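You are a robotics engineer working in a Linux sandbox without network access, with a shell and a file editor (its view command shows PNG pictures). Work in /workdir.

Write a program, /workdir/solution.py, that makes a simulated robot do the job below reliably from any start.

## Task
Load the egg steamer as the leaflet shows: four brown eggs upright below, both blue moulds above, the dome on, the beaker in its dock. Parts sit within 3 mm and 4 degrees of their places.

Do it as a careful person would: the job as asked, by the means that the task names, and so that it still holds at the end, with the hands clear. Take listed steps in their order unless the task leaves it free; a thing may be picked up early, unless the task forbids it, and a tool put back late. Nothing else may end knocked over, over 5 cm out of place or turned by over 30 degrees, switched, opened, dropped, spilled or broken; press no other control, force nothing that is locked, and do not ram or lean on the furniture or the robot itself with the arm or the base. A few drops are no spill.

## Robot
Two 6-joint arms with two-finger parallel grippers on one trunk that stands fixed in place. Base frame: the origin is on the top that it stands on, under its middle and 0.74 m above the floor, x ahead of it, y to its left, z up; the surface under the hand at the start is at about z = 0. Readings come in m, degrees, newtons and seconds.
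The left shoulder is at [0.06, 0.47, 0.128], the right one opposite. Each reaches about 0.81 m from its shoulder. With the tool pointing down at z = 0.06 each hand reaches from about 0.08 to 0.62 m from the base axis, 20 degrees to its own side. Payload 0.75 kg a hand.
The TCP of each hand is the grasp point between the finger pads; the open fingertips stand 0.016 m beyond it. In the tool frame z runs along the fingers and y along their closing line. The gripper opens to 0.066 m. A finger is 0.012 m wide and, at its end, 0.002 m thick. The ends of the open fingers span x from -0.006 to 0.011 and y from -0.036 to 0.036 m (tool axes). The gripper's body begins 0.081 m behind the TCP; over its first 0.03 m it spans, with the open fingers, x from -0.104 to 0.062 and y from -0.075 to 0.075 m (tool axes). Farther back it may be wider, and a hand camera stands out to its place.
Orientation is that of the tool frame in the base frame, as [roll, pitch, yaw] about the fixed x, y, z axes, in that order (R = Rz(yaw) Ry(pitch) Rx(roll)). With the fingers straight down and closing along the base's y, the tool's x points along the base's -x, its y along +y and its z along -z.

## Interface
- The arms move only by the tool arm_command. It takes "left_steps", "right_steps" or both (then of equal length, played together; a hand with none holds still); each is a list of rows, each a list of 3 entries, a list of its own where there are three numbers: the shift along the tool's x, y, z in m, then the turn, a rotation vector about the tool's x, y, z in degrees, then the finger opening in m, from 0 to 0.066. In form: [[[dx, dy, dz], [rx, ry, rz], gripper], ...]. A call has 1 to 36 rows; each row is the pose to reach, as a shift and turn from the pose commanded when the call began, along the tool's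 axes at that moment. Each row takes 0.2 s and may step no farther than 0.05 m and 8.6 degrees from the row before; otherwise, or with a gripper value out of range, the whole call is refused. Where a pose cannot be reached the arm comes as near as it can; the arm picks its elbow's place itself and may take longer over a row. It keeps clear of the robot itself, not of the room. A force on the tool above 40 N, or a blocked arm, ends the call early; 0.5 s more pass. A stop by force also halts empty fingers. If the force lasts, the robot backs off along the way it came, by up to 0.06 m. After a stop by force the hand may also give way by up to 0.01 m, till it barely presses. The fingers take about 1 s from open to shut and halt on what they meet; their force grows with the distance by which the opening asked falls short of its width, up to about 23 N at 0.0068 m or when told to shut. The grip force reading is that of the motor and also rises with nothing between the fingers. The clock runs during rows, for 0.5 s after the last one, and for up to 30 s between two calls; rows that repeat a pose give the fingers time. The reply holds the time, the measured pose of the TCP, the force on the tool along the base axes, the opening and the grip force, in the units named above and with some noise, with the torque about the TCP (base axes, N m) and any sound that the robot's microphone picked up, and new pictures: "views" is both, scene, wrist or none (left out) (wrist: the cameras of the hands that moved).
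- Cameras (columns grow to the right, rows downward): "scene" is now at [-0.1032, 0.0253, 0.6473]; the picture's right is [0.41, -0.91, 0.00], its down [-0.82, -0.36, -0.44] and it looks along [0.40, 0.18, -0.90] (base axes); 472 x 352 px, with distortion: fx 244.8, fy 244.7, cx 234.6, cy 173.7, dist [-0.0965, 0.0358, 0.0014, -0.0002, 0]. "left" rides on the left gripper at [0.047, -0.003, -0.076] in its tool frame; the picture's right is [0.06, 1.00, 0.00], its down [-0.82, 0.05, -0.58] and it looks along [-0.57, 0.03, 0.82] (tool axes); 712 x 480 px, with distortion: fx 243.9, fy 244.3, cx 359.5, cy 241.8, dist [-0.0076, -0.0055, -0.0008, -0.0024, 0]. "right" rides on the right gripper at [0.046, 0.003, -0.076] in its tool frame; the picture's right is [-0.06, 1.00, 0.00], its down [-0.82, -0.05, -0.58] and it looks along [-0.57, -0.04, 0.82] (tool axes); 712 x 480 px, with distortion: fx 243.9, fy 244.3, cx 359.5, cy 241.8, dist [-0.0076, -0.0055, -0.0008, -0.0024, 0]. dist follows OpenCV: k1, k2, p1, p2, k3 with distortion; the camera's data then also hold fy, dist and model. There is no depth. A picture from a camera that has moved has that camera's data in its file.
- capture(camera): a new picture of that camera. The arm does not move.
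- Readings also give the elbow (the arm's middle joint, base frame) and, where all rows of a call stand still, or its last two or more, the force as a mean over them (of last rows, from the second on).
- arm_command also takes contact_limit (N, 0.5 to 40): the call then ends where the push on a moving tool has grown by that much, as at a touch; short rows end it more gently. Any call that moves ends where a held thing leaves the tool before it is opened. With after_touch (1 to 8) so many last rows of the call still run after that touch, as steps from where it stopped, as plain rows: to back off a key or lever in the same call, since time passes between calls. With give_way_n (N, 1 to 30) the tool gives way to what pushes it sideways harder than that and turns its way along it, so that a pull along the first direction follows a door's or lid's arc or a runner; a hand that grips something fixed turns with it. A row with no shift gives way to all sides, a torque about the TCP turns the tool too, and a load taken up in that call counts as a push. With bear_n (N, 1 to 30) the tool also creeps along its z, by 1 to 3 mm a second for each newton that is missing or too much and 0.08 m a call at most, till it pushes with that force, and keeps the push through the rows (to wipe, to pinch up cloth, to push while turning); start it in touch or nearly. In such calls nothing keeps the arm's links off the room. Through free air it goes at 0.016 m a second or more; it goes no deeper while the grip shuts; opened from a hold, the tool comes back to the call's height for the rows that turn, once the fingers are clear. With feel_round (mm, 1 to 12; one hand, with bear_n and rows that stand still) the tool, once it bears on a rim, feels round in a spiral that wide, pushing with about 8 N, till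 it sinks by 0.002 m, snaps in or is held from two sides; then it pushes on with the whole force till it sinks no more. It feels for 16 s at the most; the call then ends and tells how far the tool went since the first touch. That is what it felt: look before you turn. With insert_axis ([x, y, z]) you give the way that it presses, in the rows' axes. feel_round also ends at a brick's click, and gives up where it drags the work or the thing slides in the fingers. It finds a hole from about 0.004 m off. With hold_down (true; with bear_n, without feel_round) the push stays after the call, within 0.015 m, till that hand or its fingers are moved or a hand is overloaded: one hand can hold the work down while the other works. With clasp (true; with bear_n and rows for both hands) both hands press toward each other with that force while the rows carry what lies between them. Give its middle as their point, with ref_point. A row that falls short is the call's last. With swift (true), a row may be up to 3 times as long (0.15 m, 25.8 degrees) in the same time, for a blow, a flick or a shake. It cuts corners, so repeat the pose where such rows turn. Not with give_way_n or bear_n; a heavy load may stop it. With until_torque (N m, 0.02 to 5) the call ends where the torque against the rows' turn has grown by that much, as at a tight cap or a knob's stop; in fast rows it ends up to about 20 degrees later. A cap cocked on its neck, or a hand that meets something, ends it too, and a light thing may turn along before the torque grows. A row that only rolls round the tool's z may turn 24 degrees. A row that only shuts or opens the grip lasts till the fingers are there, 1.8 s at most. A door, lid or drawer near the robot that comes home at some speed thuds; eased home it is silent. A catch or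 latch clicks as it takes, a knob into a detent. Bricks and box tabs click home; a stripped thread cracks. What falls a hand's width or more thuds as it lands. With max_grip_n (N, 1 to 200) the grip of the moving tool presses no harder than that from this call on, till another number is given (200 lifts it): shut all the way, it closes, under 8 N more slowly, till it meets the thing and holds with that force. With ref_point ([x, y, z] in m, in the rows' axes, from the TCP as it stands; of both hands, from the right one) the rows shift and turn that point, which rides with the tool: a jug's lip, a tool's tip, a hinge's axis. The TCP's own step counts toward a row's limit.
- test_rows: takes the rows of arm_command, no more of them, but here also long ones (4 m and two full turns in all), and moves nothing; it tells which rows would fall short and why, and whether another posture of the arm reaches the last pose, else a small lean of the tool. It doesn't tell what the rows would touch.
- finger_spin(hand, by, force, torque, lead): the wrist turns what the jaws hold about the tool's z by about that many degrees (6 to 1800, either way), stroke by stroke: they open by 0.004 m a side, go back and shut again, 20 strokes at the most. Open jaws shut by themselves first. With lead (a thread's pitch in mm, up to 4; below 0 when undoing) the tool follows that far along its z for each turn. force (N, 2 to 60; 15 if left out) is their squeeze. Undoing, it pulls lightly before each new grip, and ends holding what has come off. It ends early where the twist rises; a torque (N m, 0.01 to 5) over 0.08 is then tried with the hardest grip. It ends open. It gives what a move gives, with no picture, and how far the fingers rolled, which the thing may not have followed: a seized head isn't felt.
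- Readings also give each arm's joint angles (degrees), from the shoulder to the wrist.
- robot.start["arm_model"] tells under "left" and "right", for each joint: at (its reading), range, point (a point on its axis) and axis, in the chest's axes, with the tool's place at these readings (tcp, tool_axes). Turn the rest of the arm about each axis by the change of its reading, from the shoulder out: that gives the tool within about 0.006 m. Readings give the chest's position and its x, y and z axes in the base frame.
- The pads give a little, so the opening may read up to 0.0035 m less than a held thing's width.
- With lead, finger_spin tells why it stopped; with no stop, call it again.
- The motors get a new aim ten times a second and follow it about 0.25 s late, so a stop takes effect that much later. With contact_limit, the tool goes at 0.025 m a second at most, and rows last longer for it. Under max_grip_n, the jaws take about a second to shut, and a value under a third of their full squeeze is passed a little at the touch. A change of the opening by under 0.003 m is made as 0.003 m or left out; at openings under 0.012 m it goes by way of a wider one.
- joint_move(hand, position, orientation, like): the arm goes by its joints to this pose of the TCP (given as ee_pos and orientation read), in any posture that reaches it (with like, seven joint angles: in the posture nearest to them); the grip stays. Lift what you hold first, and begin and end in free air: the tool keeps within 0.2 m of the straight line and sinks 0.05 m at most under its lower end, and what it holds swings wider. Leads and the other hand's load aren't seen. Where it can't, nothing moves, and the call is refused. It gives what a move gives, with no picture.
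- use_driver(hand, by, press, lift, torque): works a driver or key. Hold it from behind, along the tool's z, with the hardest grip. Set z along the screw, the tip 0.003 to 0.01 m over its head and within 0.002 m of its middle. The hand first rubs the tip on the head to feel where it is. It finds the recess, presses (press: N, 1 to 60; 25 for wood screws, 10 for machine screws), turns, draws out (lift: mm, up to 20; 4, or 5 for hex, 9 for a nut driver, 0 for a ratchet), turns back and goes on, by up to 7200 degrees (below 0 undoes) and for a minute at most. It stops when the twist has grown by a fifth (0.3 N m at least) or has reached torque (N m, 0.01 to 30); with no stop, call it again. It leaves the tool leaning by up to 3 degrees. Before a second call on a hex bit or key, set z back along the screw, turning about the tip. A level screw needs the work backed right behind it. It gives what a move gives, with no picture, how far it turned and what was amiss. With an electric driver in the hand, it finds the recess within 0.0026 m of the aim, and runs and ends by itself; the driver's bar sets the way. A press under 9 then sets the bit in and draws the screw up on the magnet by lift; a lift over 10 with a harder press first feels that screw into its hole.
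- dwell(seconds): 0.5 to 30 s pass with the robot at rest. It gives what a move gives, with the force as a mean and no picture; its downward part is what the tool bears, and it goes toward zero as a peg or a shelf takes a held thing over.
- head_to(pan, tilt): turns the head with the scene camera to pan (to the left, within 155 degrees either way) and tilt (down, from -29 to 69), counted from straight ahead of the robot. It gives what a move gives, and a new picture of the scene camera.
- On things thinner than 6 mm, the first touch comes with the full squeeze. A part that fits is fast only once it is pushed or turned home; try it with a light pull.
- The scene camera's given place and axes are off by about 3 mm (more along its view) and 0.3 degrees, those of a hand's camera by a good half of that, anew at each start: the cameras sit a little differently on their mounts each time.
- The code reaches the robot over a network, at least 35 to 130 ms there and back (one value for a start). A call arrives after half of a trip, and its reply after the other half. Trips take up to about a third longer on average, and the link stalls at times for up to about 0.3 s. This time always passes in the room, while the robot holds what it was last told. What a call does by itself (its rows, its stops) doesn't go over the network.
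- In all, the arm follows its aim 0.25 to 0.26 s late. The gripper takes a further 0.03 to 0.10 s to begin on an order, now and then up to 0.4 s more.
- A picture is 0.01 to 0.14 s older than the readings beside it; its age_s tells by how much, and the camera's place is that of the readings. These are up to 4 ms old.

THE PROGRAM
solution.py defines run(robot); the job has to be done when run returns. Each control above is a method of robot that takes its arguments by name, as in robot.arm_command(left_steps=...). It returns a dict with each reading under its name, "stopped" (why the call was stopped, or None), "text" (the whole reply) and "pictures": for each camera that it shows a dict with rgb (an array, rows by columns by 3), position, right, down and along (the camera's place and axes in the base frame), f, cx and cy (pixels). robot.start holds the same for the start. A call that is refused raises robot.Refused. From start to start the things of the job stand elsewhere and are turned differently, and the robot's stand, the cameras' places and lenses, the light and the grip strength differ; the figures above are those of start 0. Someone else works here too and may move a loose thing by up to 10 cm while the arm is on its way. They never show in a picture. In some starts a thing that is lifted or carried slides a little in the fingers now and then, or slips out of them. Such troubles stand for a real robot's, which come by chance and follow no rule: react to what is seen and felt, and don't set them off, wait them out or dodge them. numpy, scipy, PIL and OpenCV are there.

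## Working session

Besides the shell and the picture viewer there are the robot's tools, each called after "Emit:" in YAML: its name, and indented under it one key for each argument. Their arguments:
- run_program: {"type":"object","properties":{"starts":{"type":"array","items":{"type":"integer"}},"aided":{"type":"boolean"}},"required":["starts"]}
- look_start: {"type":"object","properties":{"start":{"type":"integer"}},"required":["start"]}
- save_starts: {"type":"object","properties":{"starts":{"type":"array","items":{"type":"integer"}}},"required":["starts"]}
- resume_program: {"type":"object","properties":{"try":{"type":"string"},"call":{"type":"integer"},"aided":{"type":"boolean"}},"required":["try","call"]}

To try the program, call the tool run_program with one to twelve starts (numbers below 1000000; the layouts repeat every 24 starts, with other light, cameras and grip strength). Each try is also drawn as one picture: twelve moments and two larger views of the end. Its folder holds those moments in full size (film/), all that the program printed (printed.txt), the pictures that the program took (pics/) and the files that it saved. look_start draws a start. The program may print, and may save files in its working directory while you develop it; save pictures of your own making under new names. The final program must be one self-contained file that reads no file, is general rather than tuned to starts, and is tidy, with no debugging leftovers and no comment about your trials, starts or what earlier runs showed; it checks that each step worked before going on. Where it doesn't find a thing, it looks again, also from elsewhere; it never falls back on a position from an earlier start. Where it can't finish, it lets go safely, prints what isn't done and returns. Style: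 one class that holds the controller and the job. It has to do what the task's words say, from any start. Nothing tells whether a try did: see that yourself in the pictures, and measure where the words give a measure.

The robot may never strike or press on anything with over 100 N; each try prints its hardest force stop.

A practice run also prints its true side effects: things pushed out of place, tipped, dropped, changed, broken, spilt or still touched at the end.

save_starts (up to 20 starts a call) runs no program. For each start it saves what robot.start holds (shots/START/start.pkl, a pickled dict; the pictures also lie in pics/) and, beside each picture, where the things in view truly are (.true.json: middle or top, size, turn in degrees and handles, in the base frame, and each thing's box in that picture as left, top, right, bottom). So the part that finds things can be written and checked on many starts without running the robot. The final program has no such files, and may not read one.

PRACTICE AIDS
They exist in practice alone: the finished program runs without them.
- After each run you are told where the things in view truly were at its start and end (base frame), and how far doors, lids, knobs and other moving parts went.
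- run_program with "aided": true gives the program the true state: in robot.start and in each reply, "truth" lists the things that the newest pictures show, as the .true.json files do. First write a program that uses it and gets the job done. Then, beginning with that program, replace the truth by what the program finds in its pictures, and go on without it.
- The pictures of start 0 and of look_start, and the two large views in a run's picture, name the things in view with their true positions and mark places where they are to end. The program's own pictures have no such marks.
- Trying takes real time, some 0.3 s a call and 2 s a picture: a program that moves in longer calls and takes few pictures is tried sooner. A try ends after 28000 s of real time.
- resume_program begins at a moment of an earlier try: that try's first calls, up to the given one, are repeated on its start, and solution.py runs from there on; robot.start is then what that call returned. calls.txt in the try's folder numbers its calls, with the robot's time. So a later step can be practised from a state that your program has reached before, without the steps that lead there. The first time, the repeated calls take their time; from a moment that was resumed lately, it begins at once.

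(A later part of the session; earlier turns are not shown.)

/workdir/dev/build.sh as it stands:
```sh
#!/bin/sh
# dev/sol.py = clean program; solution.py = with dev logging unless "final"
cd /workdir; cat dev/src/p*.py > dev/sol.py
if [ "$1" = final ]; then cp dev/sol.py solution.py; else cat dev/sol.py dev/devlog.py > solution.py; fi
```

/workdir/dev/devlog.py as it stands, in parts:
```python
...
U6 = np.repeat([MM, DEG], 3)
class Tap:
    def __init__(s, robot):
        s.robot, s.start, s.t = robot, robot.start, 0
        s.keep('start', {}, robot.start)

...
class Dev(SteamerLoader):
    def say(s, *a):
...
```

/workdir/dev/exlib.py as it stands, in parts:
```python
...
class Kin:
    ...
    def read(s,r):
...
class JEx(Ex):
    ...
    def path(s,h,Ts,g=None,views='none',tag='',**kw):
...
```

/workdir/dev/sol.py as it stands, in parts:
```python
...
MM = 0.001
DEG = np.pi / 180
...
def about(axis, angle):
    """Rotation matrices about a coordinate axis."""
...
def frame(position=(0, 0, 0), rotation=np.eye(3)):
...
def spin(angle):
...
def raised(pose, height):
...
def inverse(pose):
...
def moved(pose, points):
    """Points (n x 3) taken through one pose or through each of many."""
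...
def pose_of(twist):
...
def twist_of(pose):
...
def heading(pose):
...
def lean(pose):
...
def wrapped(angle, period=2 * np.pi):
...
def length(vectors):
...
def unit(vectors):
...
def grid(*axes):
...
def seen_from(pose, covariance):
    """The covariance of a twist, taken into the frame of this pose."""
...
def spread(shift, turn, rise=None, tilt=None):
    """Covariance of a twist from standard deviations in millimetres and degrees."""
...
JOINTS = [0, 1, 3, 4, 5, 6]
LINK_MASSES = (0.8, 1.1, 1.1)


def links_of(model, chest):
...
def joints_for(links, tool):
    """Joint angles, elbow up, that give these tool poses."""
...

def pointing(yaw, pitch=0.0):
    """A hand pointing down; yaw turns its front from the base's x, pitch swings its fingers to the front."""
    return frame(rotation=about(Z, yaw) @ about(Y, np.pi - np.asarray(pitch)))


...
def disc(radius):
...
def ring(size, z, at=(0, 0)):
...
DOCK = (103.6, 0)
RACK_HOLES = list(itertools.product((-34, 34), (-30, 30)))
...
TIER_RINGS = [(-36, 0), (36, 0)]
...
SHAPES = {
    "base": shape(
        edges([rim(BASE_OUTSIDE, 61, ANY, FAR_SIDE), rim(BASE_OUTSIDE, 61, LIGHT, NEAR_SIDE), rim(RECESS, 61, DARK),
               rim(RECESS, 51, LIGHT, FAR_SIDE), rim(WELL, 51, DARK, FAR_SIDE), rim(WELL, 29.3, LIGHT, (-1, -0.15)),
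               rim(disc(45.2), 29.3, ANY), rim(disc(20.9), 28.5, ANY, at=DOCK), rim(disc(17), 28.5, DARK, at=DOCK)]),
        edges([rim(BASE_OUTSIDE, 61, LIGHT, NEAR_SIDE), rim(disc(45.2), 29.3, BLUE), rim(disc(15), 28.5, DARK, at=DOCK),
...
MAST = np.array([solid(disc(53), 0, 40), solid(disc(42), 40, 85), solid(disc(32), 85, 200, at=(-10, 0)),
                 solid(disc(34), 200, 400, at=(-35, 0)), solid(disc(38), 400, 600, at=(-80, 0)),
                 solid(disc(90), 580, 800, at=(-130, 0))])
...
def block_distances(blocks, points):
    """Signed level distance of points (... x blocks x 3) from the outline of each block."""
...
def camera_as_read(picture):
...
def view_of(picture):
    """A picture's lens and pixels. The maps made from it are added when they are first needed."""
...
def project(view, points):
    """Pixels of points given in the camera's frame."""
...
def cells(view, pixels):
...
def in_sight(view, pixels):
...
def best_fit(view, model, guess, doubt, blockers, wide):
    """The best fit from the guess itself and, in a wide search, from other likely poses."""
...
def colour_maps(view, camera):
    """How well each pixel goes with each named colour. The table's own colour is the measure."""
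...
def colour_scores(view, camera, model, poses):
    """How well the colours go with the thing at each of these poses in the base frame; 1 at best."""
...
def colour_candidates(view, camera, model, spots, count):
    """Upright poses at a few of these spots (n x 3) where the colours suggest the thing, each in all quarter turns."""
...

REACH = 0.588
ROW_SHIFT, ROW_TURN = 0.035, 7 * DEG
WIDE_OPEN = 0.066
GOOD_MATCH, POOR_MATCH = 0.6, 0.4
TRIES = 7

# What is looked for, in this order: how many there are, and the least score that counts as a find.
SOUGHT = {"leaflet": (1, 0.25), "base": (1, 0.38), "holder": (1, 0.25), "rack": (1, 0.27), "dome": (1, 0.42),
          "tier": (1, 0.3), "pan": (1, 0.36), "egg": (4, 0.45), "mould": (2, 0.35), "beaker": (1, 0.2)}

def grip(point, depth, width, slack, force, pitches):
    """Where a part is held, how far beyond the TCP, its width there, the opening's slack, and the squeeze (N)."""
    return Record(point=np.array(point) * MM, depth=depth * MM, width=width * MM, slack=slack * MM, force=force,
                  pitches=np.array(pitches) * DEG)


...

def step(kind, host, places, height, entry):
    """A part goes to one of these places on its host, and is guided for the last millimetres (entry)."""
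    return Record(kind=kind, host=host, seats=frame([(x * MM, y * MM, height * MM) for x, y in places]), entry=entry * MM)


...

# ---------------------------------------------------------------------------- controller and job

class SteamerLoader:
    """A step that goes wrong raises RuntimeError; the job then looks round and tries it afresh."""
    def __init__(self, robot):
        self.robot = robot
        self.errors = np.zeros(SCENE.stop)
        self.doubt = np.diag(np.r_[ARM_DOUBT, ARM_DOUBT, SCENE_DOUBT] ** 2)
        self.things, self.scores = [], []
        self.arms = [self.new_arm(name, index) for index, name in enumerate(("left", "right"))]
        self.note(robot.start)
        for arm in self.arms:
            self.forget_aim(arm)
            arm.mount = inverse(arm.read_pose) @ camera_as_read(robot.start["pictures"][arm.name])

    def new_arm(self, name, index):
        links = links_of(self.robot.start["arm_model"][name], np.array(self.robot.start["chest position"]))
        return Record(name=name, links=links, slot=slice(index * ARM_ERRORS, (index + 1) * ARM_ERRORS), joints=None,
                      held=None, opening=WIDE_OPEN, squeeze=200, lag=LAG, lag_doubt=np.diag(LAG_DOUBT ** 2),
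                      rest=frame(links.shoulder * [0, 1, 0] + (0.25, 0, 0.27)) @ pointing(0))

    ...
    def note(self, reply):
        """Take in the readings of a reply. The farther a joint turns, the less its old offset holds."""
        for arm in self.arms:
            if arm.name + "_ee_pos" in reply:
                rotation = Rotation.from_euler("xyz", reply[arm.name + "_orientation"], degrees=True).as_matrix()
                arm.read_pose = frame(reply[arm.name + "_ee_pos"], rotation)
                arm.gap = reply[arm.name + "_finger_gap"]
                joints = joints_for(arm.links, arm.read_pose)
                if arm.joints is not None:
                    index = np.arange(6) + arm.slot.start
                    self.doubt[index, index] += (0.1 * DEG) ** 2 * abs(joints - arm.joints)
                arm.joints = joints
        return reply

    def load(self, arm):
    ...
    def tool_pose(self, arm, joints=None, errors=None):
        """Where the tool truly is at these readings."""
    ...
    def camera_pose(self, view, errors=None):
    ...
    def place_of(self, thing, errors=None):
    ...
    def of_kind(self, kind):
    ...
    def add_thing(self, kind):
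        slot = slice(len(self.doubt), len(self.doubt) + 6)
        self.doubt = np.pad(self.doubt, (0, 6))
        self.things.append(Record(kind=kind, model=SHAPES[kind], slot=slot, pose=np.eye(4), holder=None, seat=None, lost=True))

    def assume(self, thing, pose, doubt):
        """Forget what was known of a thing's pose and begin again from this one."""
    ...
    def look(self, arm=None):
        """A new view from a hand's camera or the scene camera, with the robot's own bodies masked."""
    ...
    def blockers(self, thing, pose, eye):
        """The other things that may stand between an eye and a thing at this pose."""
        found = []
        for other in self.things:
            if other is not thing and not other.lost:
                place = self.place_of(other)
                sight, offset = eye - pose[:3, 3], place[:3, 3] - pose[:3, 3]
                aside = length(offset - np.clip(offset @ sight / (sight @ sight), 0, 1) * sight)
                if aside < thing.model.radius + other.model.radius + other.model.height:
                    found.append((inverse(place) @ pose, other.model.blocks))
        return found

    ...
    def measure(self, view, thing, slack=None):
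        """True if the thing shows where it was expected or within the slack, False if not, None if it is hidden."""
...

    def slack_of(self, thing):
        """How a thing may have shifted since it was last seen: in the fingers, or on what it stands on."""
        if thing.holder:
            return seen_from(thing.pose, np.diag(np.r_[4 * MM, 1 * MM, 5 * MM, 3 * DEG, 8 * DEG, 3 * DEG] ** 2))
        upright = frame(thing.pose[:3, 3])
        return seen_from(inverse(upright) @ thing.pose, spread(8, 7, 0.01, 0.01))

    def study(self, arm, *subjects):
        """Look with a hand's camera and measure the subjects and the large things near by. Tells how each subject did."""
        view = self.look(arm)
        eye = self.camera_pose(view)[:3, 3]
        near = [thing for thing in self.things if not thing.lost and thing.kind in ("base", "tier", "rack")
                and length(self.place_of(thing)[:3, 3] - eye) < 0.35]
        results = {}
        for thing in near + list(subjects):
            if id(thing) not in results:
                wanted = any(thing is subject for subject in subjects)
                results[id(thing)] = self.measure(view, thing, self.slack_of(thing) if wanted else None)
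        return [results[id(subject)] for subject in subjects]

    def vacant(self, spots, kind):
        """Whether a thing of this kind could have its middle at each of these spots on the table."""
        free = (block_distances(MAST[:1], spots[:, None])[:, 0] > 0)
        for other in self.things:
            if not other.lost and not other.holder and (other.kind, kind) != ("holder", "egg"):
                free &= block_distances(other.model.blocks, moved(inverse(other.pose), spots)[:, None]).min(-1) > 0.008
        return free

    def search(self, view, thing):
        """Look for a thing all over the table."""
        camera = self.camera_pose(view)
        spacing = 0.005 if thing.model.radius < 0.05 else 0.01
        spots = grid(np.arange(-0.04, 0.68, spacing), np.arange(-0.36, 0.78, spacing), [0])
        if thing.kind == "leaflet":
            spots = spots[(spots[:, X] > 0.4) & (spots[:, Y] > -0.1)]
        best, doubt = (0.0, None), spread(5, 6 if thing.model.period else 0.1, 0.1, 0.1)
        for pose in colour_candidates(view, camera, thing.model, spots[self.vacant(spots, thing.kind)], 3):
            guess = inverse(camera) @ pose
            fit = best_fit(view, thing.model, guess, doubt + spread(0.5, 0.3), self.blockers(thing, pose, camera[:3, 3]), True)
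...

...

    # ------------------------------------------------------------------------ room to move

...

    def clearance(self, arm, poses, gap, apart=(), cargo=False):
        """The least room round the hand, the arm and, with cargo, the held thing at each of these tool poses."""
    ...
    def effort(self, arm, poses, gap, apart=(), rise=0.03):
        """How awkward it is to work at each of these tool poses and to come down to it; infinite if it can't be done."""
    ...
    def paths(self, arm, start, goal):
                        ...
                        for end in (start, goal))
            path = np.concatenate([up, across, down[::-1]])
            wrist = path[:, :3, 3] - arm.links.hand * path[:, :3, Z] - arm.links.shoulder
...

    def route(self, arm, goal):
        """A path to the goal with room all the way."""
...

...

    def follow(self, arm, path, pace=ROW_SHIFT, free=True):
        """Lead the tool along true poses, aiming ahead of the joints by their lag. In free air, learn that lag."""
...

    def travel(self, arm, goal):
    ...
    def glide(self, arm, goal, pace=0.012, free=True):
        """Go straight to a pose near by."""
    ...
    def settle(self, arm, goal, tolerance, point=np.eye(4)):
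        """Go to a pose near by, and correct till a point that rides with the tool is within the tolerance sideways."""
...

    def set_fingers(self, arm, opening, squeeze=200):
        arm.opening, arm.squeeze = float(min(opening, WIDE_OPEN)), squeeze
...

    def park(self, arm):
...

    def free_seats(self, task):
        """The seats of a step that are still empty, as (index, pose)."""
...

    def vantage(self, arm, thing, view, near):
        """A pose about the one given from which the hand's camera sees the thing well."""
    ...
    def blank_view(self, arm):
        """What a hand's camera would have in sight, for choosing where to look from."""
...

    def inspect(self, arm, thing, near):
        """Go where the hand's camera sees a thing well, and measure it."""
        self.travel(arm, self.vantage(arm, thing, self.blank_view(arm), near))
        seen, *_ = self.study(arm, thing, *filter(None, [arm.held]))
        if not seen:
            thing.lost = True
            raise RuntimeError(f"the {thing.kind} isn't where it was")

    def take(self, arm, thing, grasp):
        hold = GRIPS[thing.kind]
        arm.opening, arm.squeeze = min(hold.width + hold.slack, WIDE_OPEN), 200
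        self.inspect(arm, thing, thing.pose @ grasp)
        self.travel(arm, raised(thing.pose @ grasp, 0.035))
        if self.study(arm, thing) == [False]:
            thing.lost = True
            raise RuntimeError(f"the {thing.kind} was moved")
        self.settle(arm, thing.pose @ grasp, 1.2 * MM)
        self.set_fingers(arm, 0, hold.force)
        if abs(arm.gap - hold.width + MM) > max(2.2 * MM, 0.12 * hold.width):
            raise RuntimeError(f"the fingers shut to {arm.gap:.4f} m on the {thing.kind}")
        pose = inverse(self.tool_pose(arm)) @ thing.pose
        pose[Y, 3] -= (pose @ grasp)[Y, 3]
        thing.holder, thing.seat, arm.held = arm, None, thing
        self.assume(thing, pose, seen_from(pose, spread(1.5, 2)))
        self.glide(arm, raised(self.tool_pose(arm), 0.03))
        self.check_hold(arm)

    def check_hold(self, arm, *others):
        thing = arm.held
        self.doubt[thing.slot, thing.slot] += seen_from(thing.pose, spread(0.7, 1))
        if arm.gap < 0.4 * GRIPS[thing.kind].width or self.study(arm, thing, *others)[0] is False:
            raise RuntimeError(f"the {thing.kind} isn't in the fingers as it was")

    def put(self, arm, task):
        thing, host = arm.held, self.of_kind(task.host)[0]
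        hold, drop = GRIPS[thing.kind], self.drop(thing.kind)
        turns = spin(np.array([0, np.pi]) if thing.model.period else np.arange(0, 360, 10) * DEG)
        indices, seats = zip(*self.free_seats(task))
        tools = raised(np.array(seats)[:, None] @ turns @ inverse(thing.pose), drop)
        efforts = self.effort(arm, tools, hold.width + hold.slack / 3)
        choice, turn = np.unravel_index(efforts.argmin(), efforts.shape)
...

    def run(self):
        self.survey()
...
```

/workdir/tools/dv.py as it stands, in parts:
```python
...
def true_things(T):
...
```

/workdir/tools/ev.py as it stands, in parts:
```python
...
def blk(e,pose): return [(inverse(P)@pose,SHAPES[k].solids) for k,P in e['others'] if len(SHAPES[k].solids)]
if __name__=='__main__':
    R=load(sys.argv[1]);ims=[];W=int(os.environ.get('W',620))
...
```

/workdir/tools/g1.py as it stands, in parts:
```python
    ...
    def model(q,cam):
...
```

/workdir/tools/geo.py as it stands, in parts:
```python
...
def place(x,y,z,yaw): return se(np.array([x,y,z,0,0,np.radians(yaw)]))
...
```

```bash
cd /workdir; python - <<'E'
p='dev/src/p4_job.py';s=open(p).read()
s=s.replace("TRIES = 7\n","TRIES = 8\nTOUCH, PRESS = 2.2 * MM, 2.5 * MM\nASIDE = np.array([(0, 0), (0, 0), (1, 1), (-1, -1), (1, -1), (-1, 1)]) * 1.1 * MM\n")
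s=s.replace("self.things, self.scores = [], []","self.things = []\n        self.overview = None")
s=s.replace("held=None, opening=WIDE_OPEN,","held=None, calibrated=False, opening=WIDE_OPEN,")
s=s.replace('''        self.things.append(Record(kind=kind, model=SHAPES[kind], slot=slot, pose=np.eye(4), holder=None, seat=None, lost=True))
''','''        self.things.append(Record(kind=kind, model=SHAPES[kind], slot=slot, pose=frame((9, 9, 0)), holder=None, seat=None,
                                  lost=True, fresh=True, doubtful=False, misfits=0))

    def riders(self, thing):
        """The parts that go along when this thing is moved."""
        return [other for other in self.things if thing.kind == "base" and other.seat is not None]

    def lose(self, thing):
        """A seated part counts as lost together with the base, and is found again with it."""
        if thing.seat is not None:
            thing = next(other for other in self.things if other.kind == "base")
        for other in [thing] + self.riders(thing):
            other.lost = True
''')
s=s.replace('''                    found.append((inverse(place) @ pose, other.model.blocks))
        return found''','''                    found.append((inverse(place) @ pose, other.model.blocks))
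        return found + [(inverse(other.pose) @ thing.pose, other.model.blocks) for other in self.riders(thing) if other.lost]''')
s=s.replace('''    def slack_of(self''','''    def settle_turn(self, view, thing):
        """From afar a thing's quarter turns look alike. Pick the right one in a view from close by."""
        pose, matches = thing.pose, []
        quarters = spin(np.arange(0, max(thing.model.period - DEG, DEG), np.pi / 2))
        for quarter in quarters:
            thing.pose = pose @ quarter
            fit = self.fit(view, thing, self.slack_of(thing))
            matches.append(fit.match * fit.count ** 0.3 if fit else 0.0)
        thing.pose, thing.fresh = pose, False
        if np.argmax(matches):
            self.assume(thing, pose @ quarters[np.argmax(matches)], spread(5, 6, 0.1, 0.1))

    def slack_of(self''')
a=s.index("    def study(");b=s.index("    def vacant(")
s=s[:a]+'''    def study(self, arm, *subjects):
        """Look with a hand's camera and measure the subjects and the large things near by. Tells how each subject did."""
        view = self.look(arm)
        eye = self.camera_pose(view)[:3, 3]
        for thing in self.things:
            if (thing.kind in LANDMARKS and not (thing.lost or thing.fresh) and length(self.place_of(thing)[:3, 3] - eye) < 0.35
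                    and not any(thing is subject for subject in subjects)):
                self.measure(view, thing)
        for thing in subjects:
            if thing.fresh:
                self.settle_turn(view, thing)
        return [self.measure(view, thing, self.slack_of(thing)) for thing in subjects]

'''+s[b:]
s=s.replace("GOOD_MATCH, POOR_MATCH = 0.6, 0.4\n",'GOOD_MATCH, POOR_MATCH = 0.6, 0.4\nLANDMARKS = ("base", "rack", "tier", "holder")\n')
a=s.index("    def vacant(");b=s.index("    # ------------------------------------------------------------------------ room to move")
s=s[:a]+'''    def vacant(self, spots, thing, room=0.008):
        """Whether these spots on the table have so much room from all other things."""
        free = block_distances(MAST[:1], spots[:, None])[:, 0] > room - 0.008
        for other in self.things:
            if other is not thing and not other.lost and not other.holder:
                if (other.kind, thing.kind) != ("holder", "egg") or not thing.lost:
                    free &= block_distances(other.model.blocks, moved(inverse(other.pose), spots)[:, None]).min(-1) > room
        return free

    def candidates(self, view, thing):
        """Poses on the table at which a view may show the thing, each with a score."""
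        camera = self.camera_pose(view)
        spacing = 0.005 if thing.model.radius < 0.05 else 0.01
        spots = grid(np.arange(-0.04, 0.68, spacing), np.arange(-0.36, 0.78, spacing), [0])
        if thing.kind == "leaflet":
            spots = spots[(spots[:, X] > 0.4) & (spots[:, Y] > -0.1)]
        doubt = spread(5, 6 if thing.model.period else 0.3, 0.5, 0.3)
        for pose in colour_candidates(view, camera, thing.model, spots[self.vacant(spots, thing)], 3):
            fit = best_fit(view, thing.model, inverse(camera) @ pose, doubt, self.blockers(thing, pose, camera[:3, 3]), True)
            if fit and fit.count >= 20 and self.vacant((camera @ fit.pose)[None, :3, 3], thing):
                pose = camera @ fit.pose
                score = fit.match * colour_scores(view, camera, thing.model, pose)
                yield score, frame(pose[:3, 3] * [1, 1, 0], about(Z, heading(pose)))

    def search(self, view, thing):
        """Look for a thing all over the table. Near its last place less is asked of a find, as parts may cover it."""
        last = thing.pose
        finds = [(score * (1.6 if length(pose[:2, 3] - last[:2, 3]) < 0.12 else 1), pose) for score, pose in self.candidates(view, thing)]
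        score, pose = max(finds, key=lambda find: find[0], default=(0, None))
        if score > SOUGHT[thing.kind][1]:
            self.assume(thing, pose, spread(5, 6 if thing.model.period else 0.1, 0.1, 0.1))
            thing.fresh = True
            for rider in self.riders(thing):
                self.assume(rider, pose @ inverse(last) @ rider.pose, spread(5, 6, 1, 0.5))

    def review(self, view):
        """Check the loose things against a view, and search it for those that are lost."""
        loose = [thing for thing in self.things if not thing.holder and thing.seat is None]
        for thing in loose:
            if not thing.lost and thing.kind != "leaflet" and self.measure(view, thing) is False:
                self.lose(thing)
        for thing in loose:
            if thing.lost:
                self.search(view, thing)

    def look_round(self):
        """Review the table; while something is missing, again with the arms aside and then through the hands' cameras."""
        def lookouts():
            yield None
            for arm in self.arms:
                self.park(arm)
            yield None
            for arm in self.arms:
                for x, share in ((0.3, 0.6), (0.17, 0.35), (0.15, 1.1), (0.42, 0.9)):
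                    if not arm.held:
                        self.travel(arm, frame((x, share * arm.links.shoulder[Y], 0.25)) @ pointing(0))
                        yield arm
                self.park(arm)

        for arm in lookouts():
            view = self.look(arm)
            self.overview = self.overview if arm else view
            self.review(view)
            if not any(thing.lost for thing in self.things):
                return

    def bare_spots(self, thing):
        """Upright poses, well apart, at which the last overview shows room to set a thing down."""
        view, room = self.overview, thing.model.radius + 0.012
        camera = self.camera_pose(view)
        spots = grid(np.arange(0.06, 0.5, 0.01), np.arange(-0.15, 0.65, 0.01), [0])
        for other in self.arms:
            spots = spots[length(spots[:, :2] - other.links.shoulder[:2]) > 0.12 + room]
        spots = spots[self.vacant(spots, thing, room)]
        pixels = project(view, moved(inverse(camera) @ frame(spots), np.vstack([ring(disc(r / MM), 0) for r in (room / 2, room)]) * MM))
        plain = (colour_maps(view, camera)["table"][cells(view, pixels)] > 0.3) | ~in_sight(view, pixels)
        spots = spots[plain.mean(-1) > 0.9]
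        ranks = sum(self.vacant(spots, thing, room + more).astype(float) for more in (0.01, 0.02, 0.03))
        chosen = []
        while len(spots) and ranks.max() >= 0:
            chosen.append(spots[ranks.argmax()])
            ranks[length(spots - chosen[-1]) < 0.06] = -1
        return list(frame(np.reshape(chosen, (-1, 3)), about(Z, heading(self.place_of(thing)))))

'''+s[b:]
s=s.replace('''    def set_fingers(self''','''    def touch_down(self, arm, goal):
        """Lower the tool to the goal in short stages, but stop at a touch. Tells how far above the goal it ended."""
        while True:
            left = max(self.tool_pose(arm)[Z, 3] - goal[Z, 3] - 5.5 * MM, 0.0)
            left *= left > 1.5 * MM
            self.glide(arm, raised(goal, left), 0.004, free=False)
            short = self.tool_pose(arm)[Z, 3] - goal[Z, 3]
            if not left or short - left > TOUCH:
                return short

    def rise(self, arm, height):
        """Go straight up, as far as the arm reaches."""
        poses = frame(np.linspace(0, 1, 9)[1:, None] * (0, 0, height)) @ self.tool_pose(arm)
        self.follow(arm, within_reach(arm.links, poses), 0.015)

    def set_fingers(self''')
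a=s.index("            path = np.concatenate([up, across, down[::-1]])");b=s.index("    def route(")
s=s[:a]+"            yield within_reach(arm.links, np.concatenate([up, across, down[::-1]]))\n\n"+s[b:]
s=s.replace("REACH = 0.588\n","")
open(p,'w').write(s)

p='dev/src/p1_geometry.py';s=open(p).read()
s=s.replace("LINK_MASSES = (0.8, 1.1, 1.1)\n","LINK_MASSES = (0.8, 1.1, 1.1)\nREACH = 0.588\n")
s=s.replace('''def pointing(''','''def within_reach(links, path):
    """The path, drawn level toward the shoulder where the wrist wouldn't reach."""
    wrist = path[:, :3, 3] - links.hand * path[:, :3, Z] - links.shoulder
    excess = np.maximum(length(wrist[:, :2]) - np.sqrt(np.maximum(REACH ** 2 - wrist[:, Z] ** 2, 0)), 0)
    return frame(-unit(wrist * [1, 1, 0]) * excess[:, None]) @ path


def pointing(''')
open(p,'w').write(s)

p='dev/src/p4_job.py';s=open(p).read()
a=s.index("def step(");b=s.index("# ---------------------------------------------------------------------------- controller and job")
s=s[:a]+'''def step(kind, host, places, height, entry, drop=0):
    """A part goes to one of these places on its host. It is guided from the entry's height on, and let go at the drop's."""
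    return Record(kind=kind, host=host, seats=frame([(x * MM, y * MM, height * MM) for x, y in places]),
                  entry=entry * MM, drop=drop * MM)


# The finger outside the pan's wall has to stay above the ledge, so the pan slides down the last of the well by itself.
STEPS = [step("pan", "base", [(0, 0)], 29, 22, drop=15), step("rack", "base", [(0, 0)], 51, 10),
         step("egg", "rack", RACK_HOLES, -11.4, 8), step("tier", "base", [(0, 0)], 54, 7),
         step("mould", "tier", TIER_RINGS, 59, 5), step("dome", "tier", [(0, 0)], 59, 7),
         step("beaker", "base", [DOCK], 3, 26)]


'''+s[b:]
open(p,'w').write(s)

p='dev/src/p5_job.py';s=open(p).read()
a=s.index("    def free_seats(");b=s.index("    def vantage(")
s=s[:a]+'''    def host_of(self, task):
        for thing in self.of_kind(task.host):
            return thing
        raise RuntimeError(f"the {task.host} isn't found")

    def free_seats(self, task):
        """The poses of a step's empty seats, by their numbers."""
        taken = [thing.seat for thing in self.of_kind(task.kind)]
        return {index: self.host_of(task).pose @ seat for index, seat in enumerate(task.seats) if index not in taken}

    def best_grasp(self, arm, thing, start, goals):
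        """The effort of the easiest way for this hand to take a thing from a pose to one of the goals, and its grasp."""
        hold, grasps = GRIPS[thing.kind], self.grasps(thing.kind)
        picks = start @ grasps
        total = self.effort(arm, picks, hold.width + hold.slack, [thing]) + np.where(abs(picks[..., Z, Y]) < 0.25, 0, np.inf)
        if np.isfinite(total).any():
            turns = spin(np.array([0, np.pi] if thing.model.period else [0]))
            places = (np.array(goals)[:, None] @ turns).reshape(-1, 1, 1, 4, 4) @ grasps
            placing = self.effort(arm, places, hold.release, [thing]).min(0)
            total += (placing if thing.model.period else placing.min(1, keepdims=True)) + 2.5 * hold.pitches[:, None] ** 2
        best = np.unravel_index(total.argmin(), total.shape)
        return Record(effort=total[best] + (not arm.calibrated), grasp=grasps[best], arm=arm, thing=thing)

    def direct_way(self, task, thing, start):
        goals = [raised(seat, task.drop) for seat in self.free_seats(task).values()]
        return easiest(self.best_grasp(arm, thing, start, goals) for arm in self.arms)

    def relay_spots(self, task, thing, arm):
        """The few spots within this arm's reach from which a thing is most easily taken on to its seat."""
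        spots = [spot for spot in self.bare_spots(thing) if length(spot[:3, 3] - arm.links.shoulder) < REACH + 0.03]
        spots.sort(key=lambda spot: max(length(spot[:3, 3] - other.links.shoulder) for other in self.arms))
        ways = [Record(effort=self.direct_way(task, thing, spot).effort, pose=spot) for spot in spots[:6]]
        return sorted((way for way in ways if np.isfinite(way.effort)), key=lambda way: way.effort)

    def choose(self, task):
        """Which part to take next, with which hand and how: straight to its seat, or to a spot from which that can be done."""
        loose = [thing for thing in self.of_kind(task.kind) if thing.seat is None]
        if not loose:
            raise RuntimeError(f"no {task.kind} is found")
        ways = [self.direct_way(task, thing, thing.pose) for thing in loose]
        if easiest(ways).effort > RELAY_EFFORT:
            for thing, arm in itertools.product(loose, self.arms):
                if np.isfinite(self.best_grasp(arm, thing, thing.pose, [thing.pose]).effort):
                    for spot in self.relay_spots(task, thing, arm)[:3]:
                        ways.append(self.best_grasp(arm, thing, thing.pose, [spot.pose]))
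                        ways[-1].effort += spot.effort + RELAY_EFFORT / 2
        if np.isinf(easiest(ways).effort):
            raise RuntimeError(f"there is no way to bring the {task.kind} to its place")
        return easiest(ways)

    def best_placing(self, arm, goals, height=0.0):
        """The easiest of the goals for the held thing, and the turn about the upright that goes with it."""
        thing = arm.held
        turns = spin(np.array([0, np.pi]) if thing.model.period else np.arange(0, 360, 10) * DEG)
        tools = raised(np.reshape(goals, (-1, 1, 4, 4)) @ turns @ inverse(thing.pose), height)
        efforts = self.effort(arm, tools, GRIPS[thing.kind].release)
        if not np.isfinite(efforts).any():
            return None
        goal, turn = np.unravel_index(efforts.argmin(), efforts.shape)
        return Record(effort=efforts.min(), index=goal, turn=turns[turn], tool=tools[goal, turn])

'''+s[b:]
a=s.index("    def inspect(")
s=s[:a]+'''    def inspect(self, arm, thing, near):
        """Go where the hand's camera sees a thing well, and measure it."""
        self.travel(arm, self.vantage(arm, thing, self.blank_view(arm), near))
        if not self.study(arm, thing, *filter(None, [arm.held]))[0]:
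            self.lose(thing)
            raise RuntimeError(f"the {thing.kind} isn't where it was")

    def calibrate(self, arm):
        """See a large thing near by from three sides, which tells the errors of the arm's readings."""
        marks = [thing for thing in self.things if thing.kind in ("base", "holder") and not thing.lost]
        if marks:
            mark = min(marks, key=lambda thing: length(thing.pose[:3, 3] - arm.links.shoulder) - 0.15 * (thing.kind == "base"))
            for yaw, pitch in ((0, 0), (-70, -15), (50, -15)):
                offset = mark.pose[:3, 3] - arm.links.shoulder
                top = max(other.pose[Z, 3] + other.model.height for other in [mark] + self.riders(mark))
                spot = mark.pose[:3, 3] - unit(offset * [1, 1, 0]) * max(length(offset) - 0.45, 0) + (0, 0, max(top, 0.06) + 0.01)
                self.inspect(arm, mark, frame(spot) @ pointing(np.arctan2(offset[Y], offset[X]) + yaw * DEG, pitch * DEG))
        arm.calibrated = True

    def holds(self, arm, thing):
        width = GRIPS[thing.kind].width
        return arm.opening == 0 and abs(arm.gap - width) < max(1.6 * MM, 0.2 * width)

    def take(self, arm, thing, grasp):
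        hold = GRIPS[thing.kind]
        arm.opening, arm.squeeze = min(hold.width + hold.slack, WIDE_OPEN), 200
        self.inspect(arm, thing, raised(thing.pose @ grasp, 0.015))
        self.travel(arm, within_reach(arm.links, raised(thing.pose @ grasp, 0.04)[None])[0])
        if self.study(arm, thing) == [False]:
            self.lose(thing)
            raise RuntimeError(f"the {thing.kind} was moved")
        self.settle(arm, thing.pose @ grasp, 1.2 * MM)
        self.set_fingers(arm, 0, hold.force)
        if not self.holds(arm, thing):
            raise RuntimeError(f"the fingers shut to {arm.gap:.4f} m on the {thing.kind}")
        pose = inverse(self.tool_pose(arm)) @ thing.pose
        pose[Y, 3] -= (pose @ grasp)[Y, 3]
        thing.holder, thing.seat, thing.doubtful, arm.held = arm, None, False, thing
        self.assume(thing, pose, seen_from(pose, spread(1.5, 2)))
        self.rise(arm, 0.03)
        self.check_hold(arm)

    def check_hold(self, arm, host=None):
        """See how the held thing sits in the fingers, and that its host is still in place."""
        thing = arm.held
        self.doubt[thing.slot, thing.slot] += seen_from(thing.pose, spread(0.7, 1))
        *there, held = self.study(arm, *filter(None, [host, thing]))
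        if held is False or not self.holds(arm, thing):
            thing.doubtful = True
            raise RuntimeError(f"the {thing.kind} isn't in the fingers as it was")
        if there == [False]:
            self.inspect(arm, host, self.tool_pose(arm))
            raise RuntimeError(f"the {host.kind} was hard to see")

    def let_go(self, arm, drop=0.0):
        thing = arm.held
        self.set_fingers(arm, GRIPS[thing.kind].release)
        pose = raised(self.place_of(thing), -drop)
        thing.holder = arm.held = None
        self.assume(thing, pose, seen_from(frame((0, 0, -thing.model.height / 2)), spread(1.5, 2)))
        self.rise(arm, 0.045)
        arm.opening = WIDE_OPEN

    def misfit(self, thing, seat):
        """How far a thing is from sitting at this pose: sideways, in height, and in tilt and turn."""
        pose = inverse(seat) @ self.place_of(thing)
        shift = moved(pose, np.array([(0, 0, thing.model.height / 2)]))[0] - (0, 0, thing.model.height / 2)
        turn = wrapped(heading(pose), thing.model.period) if thing.model.period else 0.0
        return np.array([length(shift[:2]), abs(shift[Z]), lean(pose), abs(turn)])

    def insert(self, arm, task, index, placing):
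        """Lower the held part into its seat. If it catches on the rim, lift it and try again a little aside."""
        thing, host = arm.held, self.host_of(task)

        def tool_at(height):
            seat = host.pose @ task.seats[index] @ placing.turn
            if not thing.model.period:
                seat = seat @ spin(heading(inverse(seat) @ placing.tool @ thing.pose))
            return raised(seat @ inverse(thing.pose), height)

        self.inspect(arm, host, tool_at(task.entry))
        self.travel(arm, tool_at(task.entry + 0.015))
        for aside in ASIDE:
            self.check_hold(arm, host)
            shift, press = frame(host.pose[:3, :2] @ aside), 0 if task.drop else PRESS
            self.settle(arm, shift @ tool_at(task.entry + 3 * MM), 0.8 * MM, thing.pose)
            if self.touch_down(arm, shift @ tool_at(task.drop - press)) < press + 3 * MM:
                self.check_hold(arm, host)
                if (self.misfit(thing, raised(host.pose @ task.seats[index], task.drop)) < GRIPS[thing.kind].limits).all():
                    return
            self.glide(arm, tool_at(task.entry + 0.012))
        thing.doubtful = True
        raise RuntimeError(f"the {thing.kind} doesn't go in")

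    def put_in(self, arm, task, index, placing):
        """A part that is off its seat after all is taken again, unless that has been done twice for a slight misfit."""
        thing, host = arm.held, self.host_of(task)
        self.insert(arm, task, index, placing)
        self.let_go(arm, task.drop)
        self.inspect(arm, thing, self.tool_pose(arm) @ frame((0, 0, 0.03)))
        if (self.misfit(thing, host.pose @ task.seats[index]) > GRIPS[thing.kind].limits * (1 + 0.5 * thing.misfits)).any():
            thing.misfits += 1
            raise RuntimeError(f"the {thing.kind} doesn't sit well")
        thing.seat = index

    def set_down(self, arm, spots):
        """Stand the held thing on the table, at the first of the spots that will do."""
        thing = arm.held
        placings = (self.best_placing(arm, [spot]) for spot in spots)
        placing = next((placing for placing in placings if placing and placing.effort < RELAY_EFFORT), None)
        if placing is None:
            raise RuntimeError(f"there is no room to set the {thing.kind} down")
        self.travel(arm, raised(placing.tool, 0.025))
        spot = placing.tool @ thing.pose
        self.study(arm, thing)
        self.settle(arm, raised(spot @ inverse(thing.pose), 0.02 if thing.doubtful else 0.005), 1.5 * MM)
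        self.touch_down(arm, raised(spot @ inverse(thing.pose), -0.02 if thing.doubtful else -PRESS))
        self.let_go(arm)
        self.assume(thing, spot, spread(4, 5, 0.1, 0.1))

    def spots_near(self, arm):
        return sorted(self.bare_spots(arm.held), key=lambda spot: length(spot[:3, 3] - self.tool_pose(arm)[:3, 3]))

    def deliver(self, arm, task):
        """Put the held part in, or else where it can be taken better."""
        thing, seats = arm.held, self.free_seats(task)
        placing = self.best_placing(arm, list(seats.values()), task.drop)
        if placing and not thing.doubtful:
            self.put_in(arm, task, list(seats)[placing.index], placing)
        elif thing.doubtful:
            self.set_down(arm, self.spots_near(arm))
        else:
            self.set_down(arm, [spot.pose for spot in self.relay_spots(task, thing, arm)] + self.spots_near(arm))

    # ------------------------------------------------------------------------ the job

    def steps_left(self):
        return [task for task in STEPS
                if sum(thing.kind == task.kind and thing.seat is not None for thing in self.things) < len(task.seats)]

    def work_on(self, task):
        """Bring one part of a step nearer to its seat."""
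        self.look_round()
        if not any(arm.held for arm in self.arms):
            way = self.choose(task)
            for arm in self.arms:
                if arm is not way.arm:
                    self.park(arm)
            if not way.arm.calibrated:
                self.calibrate(way.arm)
                way = self.choose(task)
            self.take(way.arm, way.thing, way.grasp)
        self.deliver(next(arm for arm in self.arms if arm.held), task)

    def back_off(self):
        """After a trouble: note what has left the fingers, open empty hands, and lift low hands clear."""
        for arm in self.arms:
            thing = arm.held
            if thing and not self.holds(arm, thing):
                thing.pose, thing.lost = self.place_of(thing), True
                thing.holder = arm.held = None
            if not arm.held and arm.opening == 0:
                self.set_fingers(arm, arm.gap + 0.014)
            if self.clearance(arm, self.tool_pose(arm)[None], arm.gap, cargo=True)[0] < 0.02:
                self.rise(arm, 0.045)

    def attempt(self, action, *arguments):
        try:
            action(*arguments)
            return True
        except (RuntimeError, self.robot.Refused) as trouble:
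            print(f"Trouble: {trouble}")
            return False

    def clear_view(self):
        for arm in reversed(self.arms):
            if self.tool_pose(arm)[Z, 3] < arm.rest[Z, 3] - 0.01:
                self.rise(arm, arm.rest[Z, 3] - self.tool_pose(arm)[Z, 3])
            self.park(arm)

    def finish(self, arm):
        if arm.held:
            self.set_down(arm, self.spots_near(arm))
        self.park(arm)

    def run(self):
        self.attempt(self.clear_view)
        tries, seated = 0, 0
        while self.steps_left() and tries < TRIES:
            if not self.attempt(self.work_on, self.steps_left()[0]):
                self.attempt(self.back_off)
            count = sum(thing.seat is not None for thing in self.things)
            tries, seated = 0 if count > seated else tries + 1, max(count, seated)
        for arm in self.arms:
            self.attempt(self.finish, arm)
        left = [task.kind for task in self.steps_left()]
        print(f"Not done: {', '.join(left)}." if left else "The steamer is loaded.")


def run(robot):
    SteamerLoader(robot).run()
'''
open(p,'w').write(s)

p='dev/src/p4_job.py';s=open(p).read()
a=s.index("def grip(");b=s.index("def step(")
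s=s[:a]+'''def easiest(ways):
    return min(ways, key=lambda way: way.effort)


def grip(height, depth, width, slack, force, pitches, tilt=2.5):
    """How a part is held: at what height, how far beyond the TCP, its width there, the slack of the open fingers,
    the squeeze (N) and the hand's pitches. The limits are those of its misfit in the seat."""
    return Record(point=np.array([0, 0, height * MM]), depth=depth * MM, width=width * MM, slack=slack * MM, force=force,
                  release=max(width + slack / 3, 12.5) * MM, pitches=np.array(pitches) * DEG,
                  limits=np.array([3.2 * MM, 2.8 * MM, tilt * DEG, 3.5 * DEG]))


GRIPS = {
    "pan": grip(14, 11, 2.7, 16, 200, (0,)),
    "rack": grip(43, 5, 16, 20, 200, (0, 10, 20, 30, -10, -20)),
    "egg": grip(28, 7, 43, 19, 8, (0, 12, 24, 36, -12, -24), tilt=6),
    "tier": grip(78, 4, 13, 20, 200, (0, 10, 20, 30, 40, -10)),
    "mould": grip(27, 6, 48, 17, 6, (0, 12, 24, 36, -12, -24), tilt=3.5),
    "dome": grip(59, 7, 28, 20, 200, (0, 10, 20, 30, -10, -20)),
    "beaker": grip(50, 3, 35, 20, 8, (0, 15, 30, 40, -15, -25, -35, -45), tilt=4),
}


'''+s[b:]
s=s.replace("TRIES = 8\n","TRIES = 8\nRELAY_EFFORT = 4.0\n")
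s=s.replace('''            arm.mount = inverse(arm.read_pose) @ camera_as_read(robot.start["pictures"][arm.name])
''','''            arm.mount = inverse(arm.read_pose) @ camera_as_read(robot.start["pictures"][arm.name])
        for kind, (count, _) in SOUGHT.items():
            for _ in range(count):
                self.add_thing(kind)
''')
open(p,'w').write(s)

p='dev/devlog.py';s=open(p).read()
s=s.replace("s.robot, s.start, s.t = robot, robot.start, 0","s.robot, s.start, s.t, s.Refused = robot, robot.start, 0, robot.Refused")
a=s.index("    def search(");b=s.index("    def follow(")
s=s[:a]+'''    def candidates(s, view, thing, *a, **k):
        s.cands = list(super().candidates(view, thing, *a, **k))
        return s.cands

    def search(s, view, thing, *a, **k):
        super().search(view, thing, *a, **k)
        s.say('search', view.arm.name[0] if view.arm else 'S', thing.kind, not thing.lost, thing.pose[:3, 3] * 1e3, round(heading(thing.pose) / DEG), [round(float(x), 2) for x in sorted((x[0] for x in s.cands), reverse=True)[:3]])

    def misfit(s, thing, seat):
        r = super().misfit(thing, seat)
        d = twist_of(inverse(seat) @ s.place_of(thing) @ spin(-heading(inverse(seat) @ s.place_of(thing))))
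        s.say('MISFIT', thing.kind + '*' * bool(thing.holder), r / [MM, MM, DEG, DEG], d[:5] / U6[:5])
        return r

    def touch_down(s, arm, goal):
        r = super().touch_down(arm, goal)
        s.say('TOUCH', round(r / MM, 1))
        return r

    def attempt(s, action, *a):
        def traced(*a):
            try:
                action(*a)
            except Exception as e:
                s.say('TROUBLE', e)
                raise
        return super().attempt(traced, *a)

    def choose(s, task):
        t = time.process_time()
        w = super().choose(task)
        s.say('CHOOSE', task.kind, w.arm.name, round(w.effort, 2), 'cpu', round(time.process_time() - t, 1))
        return w

'''+s[b:]
a=s.index("    def put(");b=s.index("def run(")
s=s[:a]+'''    def put_in(s, arm, task, index, placing):
        s.say('PUT', arm.name, arm.held.kind, index, 'effort', round(placing.effort, 2), 'joints', joints_for(arm.links, placing.tool) / DEG)
        return super().put_in(arm, task, index, placing)

    def set_down(s, arm, spots):
        s.say('SETDOWN', arm.name, arm.held.kind, len(spots))
        return super().set_down(arm, spots)


'''+s[b:]
open(p,'w').write(s)
E
dev/build.sh; python -c "import solution"; python -m pyflakes dev/sol.py 2>&1 | head
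```

```text
python3.13: No module named pyflakes
```

Emit:
run_program:
  starts: [0]
  aided: true

```text
start 0: the program ran to its end; ended at 19 s after 11 calls; force stops 0; side effects: none; picture: runs/014_start0/film.png
truly, at the start (base frame, m): egg steamer base middle [0.367, 0.244, 0.031], turned -92.0 degrees; water pan middle [0.265, 0.435, 0.01], turned -90.0 degrees; egg rack middle [0.506, 0.58, 0.025], turned -165.0 degrees; brown egg middle [0.096, 0.021, 0.028], turned 125.0 degrees; brown egg middle [0.107, 0.098, 0.028], turned -41.0 degrees; brown egg middle [0.153, -0.089, 0.028], turned 26.0 degrees; brown egg middle [0.299, 0.011, 0.031], turned -90.0 degrees; upper tier middle [0.419, 0.047, 0.045], turned -86.0 degrees; blue egg bite mould middle [0.24, 0.165, 0.015], turned 22.0 degrees; blue egg bite mould middle [0.167, 0.287, 0.015], turned -49.0 degrees; steamer dome middle [0.266, 0.608, 0.034], turned 87.0 degrees; water beaker middle [0.128, 0.204, 0.03], turned 128.0 degrees; waffle iron base middle [0.382, -0.49, 0.045], turned -90.0 degrees; leaflet middle [0.619, -0.46, 0.133], turned -90.0 degrees; upper waffle plate middle [0.44, -0.305, 0.023], turned -90.0 degrees; lower waffle plate middle [0.305, -0.305, 0.006], turned -90.0 degrees
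truly, at the end (base frame, m): egg steamer base middle [0.367, 0.244, 0.031], turned -92.0 degrees; water pan middle [0.265, 0.435, 0.01], turned -90.0 degrees; egg rack middle [0.506, 0.58, 0.025], turned -165.0 degrees; brown egg middle [0.096, 0.021, 0.028], turned 125.0 degrees; brown egg middle [0.107, 0.098, 0.028], turned -41.0 degrees; brown egg middle [0.153, -0.089, 0.028], turned 26.0 degrees; brown egg middle [0.299, 0.011, 0.031], turned -90.0 degrees; upper tier middle [0.419, 0.047, 0.045], turned -86.0 degrees; blue egg bite mould middle [0.24, 0.165, 0.015], turned 22.0 degrees; blue egg bite mould middle [0.167, 0.287, 0.015], turned -49.0 degrees; steamer dome middle [0.266, 0.608, 0.034], turned 87.0 degrees; water beaker middle [0.128, 0.204, 0.03], turned 128.0 degrees; clamp knob middle [0.21, -0.4, 0.011], turned -90.0 degrees; waffle iron base middle [0.382, -0.49, 0.045], turned -90.0 degrees; pin cap middle [0.205, -0.34, 0.009], turned -90.0 degrees; lower waffle plate middle [0.305, -0.305, 0.006], turned -90.0 degrees
Trouble: there is no way to bring the pan to its place
Trouble: there is no way to bring the pan to its place
Trouble: there is no way to bring the pan to its place
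Trouble: there is no way to bring the pan to its place
Trouble: there is no way to bring the pan to its place
Trouble: there is no way to bring the pan to its place
Trouble: there is no way to bring the pan to its place
Trouble: there is no way to bring the pan to its place
Not done: pan, rack, egg, tier, mould, dome, beaker.
cpu 13.689452011999999 calls 12 pictures 8
```

```bash
cd /workdir; python - <<'E'
p='dev/src/p4_job.py';s=open(p).read()
s=s.replace("release=max(width + slack / 3, 12.5) * MM,","release=(width + slack / 3) * MM,").replace("drop=15)","drop=16)")
s=s.replace("WIDE_OPEN = 0.066\n","WIDE_OPEN, LEAST_OPEN = 0.066, 0.0122\n")
open(p,'w').write(s)
p='dev/src/p5_job.py';s=open(p).read()
s=s.replace("self.set_fingers(arm, GRIPS[thing.kind].release)","self.set_fingers(arm, max(GRIPS[thing.kind].release, LEAST_OPEN))")
open(p,'w').write(s)
E
dev/build.sh; cat > tools/mock.py <<'E'
"""mock.py [shift] starts... : planner only, ideal arms, true poses"""
from dv import *
import sol,os
sol.LAG*=0
class Bot:
    class Refused(Exception): pass
    def __init__(s,n):
        s.start=pickle.load(open(f'/workdir/shots/{n}/start.pkl','rb'));s.r=dict(s.start);s.rows=s.calls=s.pics=0
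    def pose(s,a): return frame(s.r[a+'_ee_pos'],Rotation.from_euler('xyz',s.r[a+'_orientation'],degrees=True).as_matrix())
    def arm_command(s,**k):
        for a in('left','right'):
            if a+'_steps' in k:
                R=k[a+'_steps'];T=np.array([np.zeros(6)]+[np.r_[r[0],np.array(r[1])*DEG] for r in R]);P=s.pose(a)@pose_of(T);d=twist_of(inverse(P[:-1])@P[1:])
                assert length(d[:,:3]).max()<.05 and length(d[:,3:]).max()<8.6*DEG and length(np.diff(T[:,:3],axis=0)).max()<.05
                if length(np.diff(T[:,3:],axis=0)).max()>8.6*DEG: s.rv=length(np.diff(T[:,3:],axis=0)).max()/DEG
                s.r[a+'_ee_pos']=P[-1,:3,3];s.r[a+'_orientation']=Rotation.from_matrix(P[-1,:3,:3]).as_euler('xyz',degrees=True);s.r[a+'_finger_gap']=R[-1][2] or s.width;s.rows+=len(R);s.calls+=1
        return {**s.r,'stopped':None}
class Mock(SteamerLoader):
    def look(s,arm=None):
        s.robot.pics+=1
        if not hasattr(s,'sv'): p=s.robot.start['pictures']['scene'];s.sv=view_of(p);s.sv.arm=None;s.sv.as_read=camera_as_read(p)
        return s.sv
    def learn_lag(s,*a): pass
    def measure(s,*a): return True
    def settle_turn(s,*a): pass
    def search(s,v,t):
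        for i,(k,P) in enumerate(s.T):
            if k==t.kind: s.assume(t,P,spread(1,1));del s.T[i];return
    def take(s,arm,t,g):
        s.robot.width=GRIPS[t.kind].width;s.out.append(f"{t.kind}{'R'*(arm.name=='right')}{round(180-lean(g)/DEG) or ''}");super().take(arm,t,g)
    def put_in(s,arm,task,i,p):
        if p.effort>1.5: s.out[-1]+=f'({p.effort:.1f})'
        super().put_in(arm,task,i,p)
    def touch_down(s,arm,goal):
        if arm.held.kind!='pan': goal=raised(goal,PRESS)
        return super().touch_down(arm,goal)
    def set_down(s,*a): s.out[-1]+='>';super().set_down(*a)
    def route(s,arm,goal):
        p=super().route(arm,goal);c=s.clearance(arm,p,max(arm.gap,arm.opening),cargo=True)
        if c.min()<min(.004,c[0]-.001,c[-1]-.001): s.out.append(f'!room{c.min()*1e3:.0f}')
        s.top=max(s.top,p[:,2,3].max() if arm.held else 0)
        return p
    def attempt(s,f,*a):
        try: f(*a);return True
        except RuntimeError as e:
            if s.out[-1:]!=[f'[{e}]']: s.out.append(f'[{e}]')
            return False
def truth(n):
    T={}
    for c in('scene','left','right'):
        for t in (lambda j:j if isinstance(j,list) else j['things'])(json.load(open(f'/workdir/shots/{n}/pics/000_{c}.true.json'))): T[t['name'],tuple(t['centre'])]=t
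    T=list(T.values());o=true_things(T)
    for t in T:
        if t['name']=='leaflet' and t['centre'][1]>-.1: o.append(('leaflet',frame([*t['centre'][:2],0],about(Z,(t['yaw']+90)*DEG))@frame((-.0965,0,0))))
    return o
def one(n):
    j=Mock(Bot(n));j.T=truth(n);j.out=[];j.top=0;t=time.time();note=''
    miss=[k for k,(c,_) in SOUGHT.items() if sum(x[0]==k for x in j.T)<c]
    if miss:
        v=j.look()
        for k in SOUGHT:
            for th in [x for x in j.things if x.kind==k]:
                j.search(v,th)
        for th in j.things:
            if th.lost: SteamerLoader.search(j,v,th)
        j.things=[th for th in j.things if not th.lost];j.T=[];note=str(miss)
    else:
        for th in j.things: j.search(None,th)
    if os.environ.get('MOVE'):
        rg=np.random.default_rng(n+int(os.environ.get('SEED',0)));th=j.of_kind(os.environ['MOVE'])[0]
        for _ in range(300):
            a=rg.uniform(0,7);P=frame(np.r_[np.cos(a),np.sin(a),0]*rg.uniform(.06,.1))@th.pose
            if j.vacant(moved(P,th.model.skin),th,.008).all(): th.pose=P;note+=str(np.round(P[:2,3]*1e3));break
    import io,contextlib
    with contextlib.redirect_stdout(io.StringIO()) as f: j.run()
    return f"{n} {note} {' '.join(j.out)} {'' if 'loaded' in f.getvalue() else 'FAIL'} top{j.top:.2f} {time.time()-t:.0f}s {getattr(j.robot,'rv','')}"
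if __name__=='__main__':
    from multiprocessing import Pool
    with Pool(2) as P:
        for r in P.imap(one,[int(a) for a in sys.argv[1:]] or range(24)): print(r,flush=True)
E
cd tools; export OMP_NUM_THREADS=1 OPENBLAS_NUM_THREADS=1; timeout 550 python mock.py 0 1 2 3
```

```text
0 ['leaflet', 'holder'] pan rack egg egg12 egg egg tier10 mould mould dome beaker25 [no clear way for the left hand]  top0.25 13s 
1 ['leaflet', 'holder'] pan rack egg egg egg egg tier20 mould mould12 dome beaker25 [no clear way for the left hand]  top0.24 13s 
2  pan rack egg egg12 egg24 egg12 tier30 mould mould12 dome beaker30> beaker30> beaker30> beaker30> beaker30> beaker30> beaker30> beaker30> FAIL top0.24 32s 
3  pan rack egg egg egg12 egg36(1.9) tier30 mould mould dome beaker30> beaker30> beaker30> beaker30> beaker30> beaker30> beaker30> beaker30> FAIL top0.24 31s 
```

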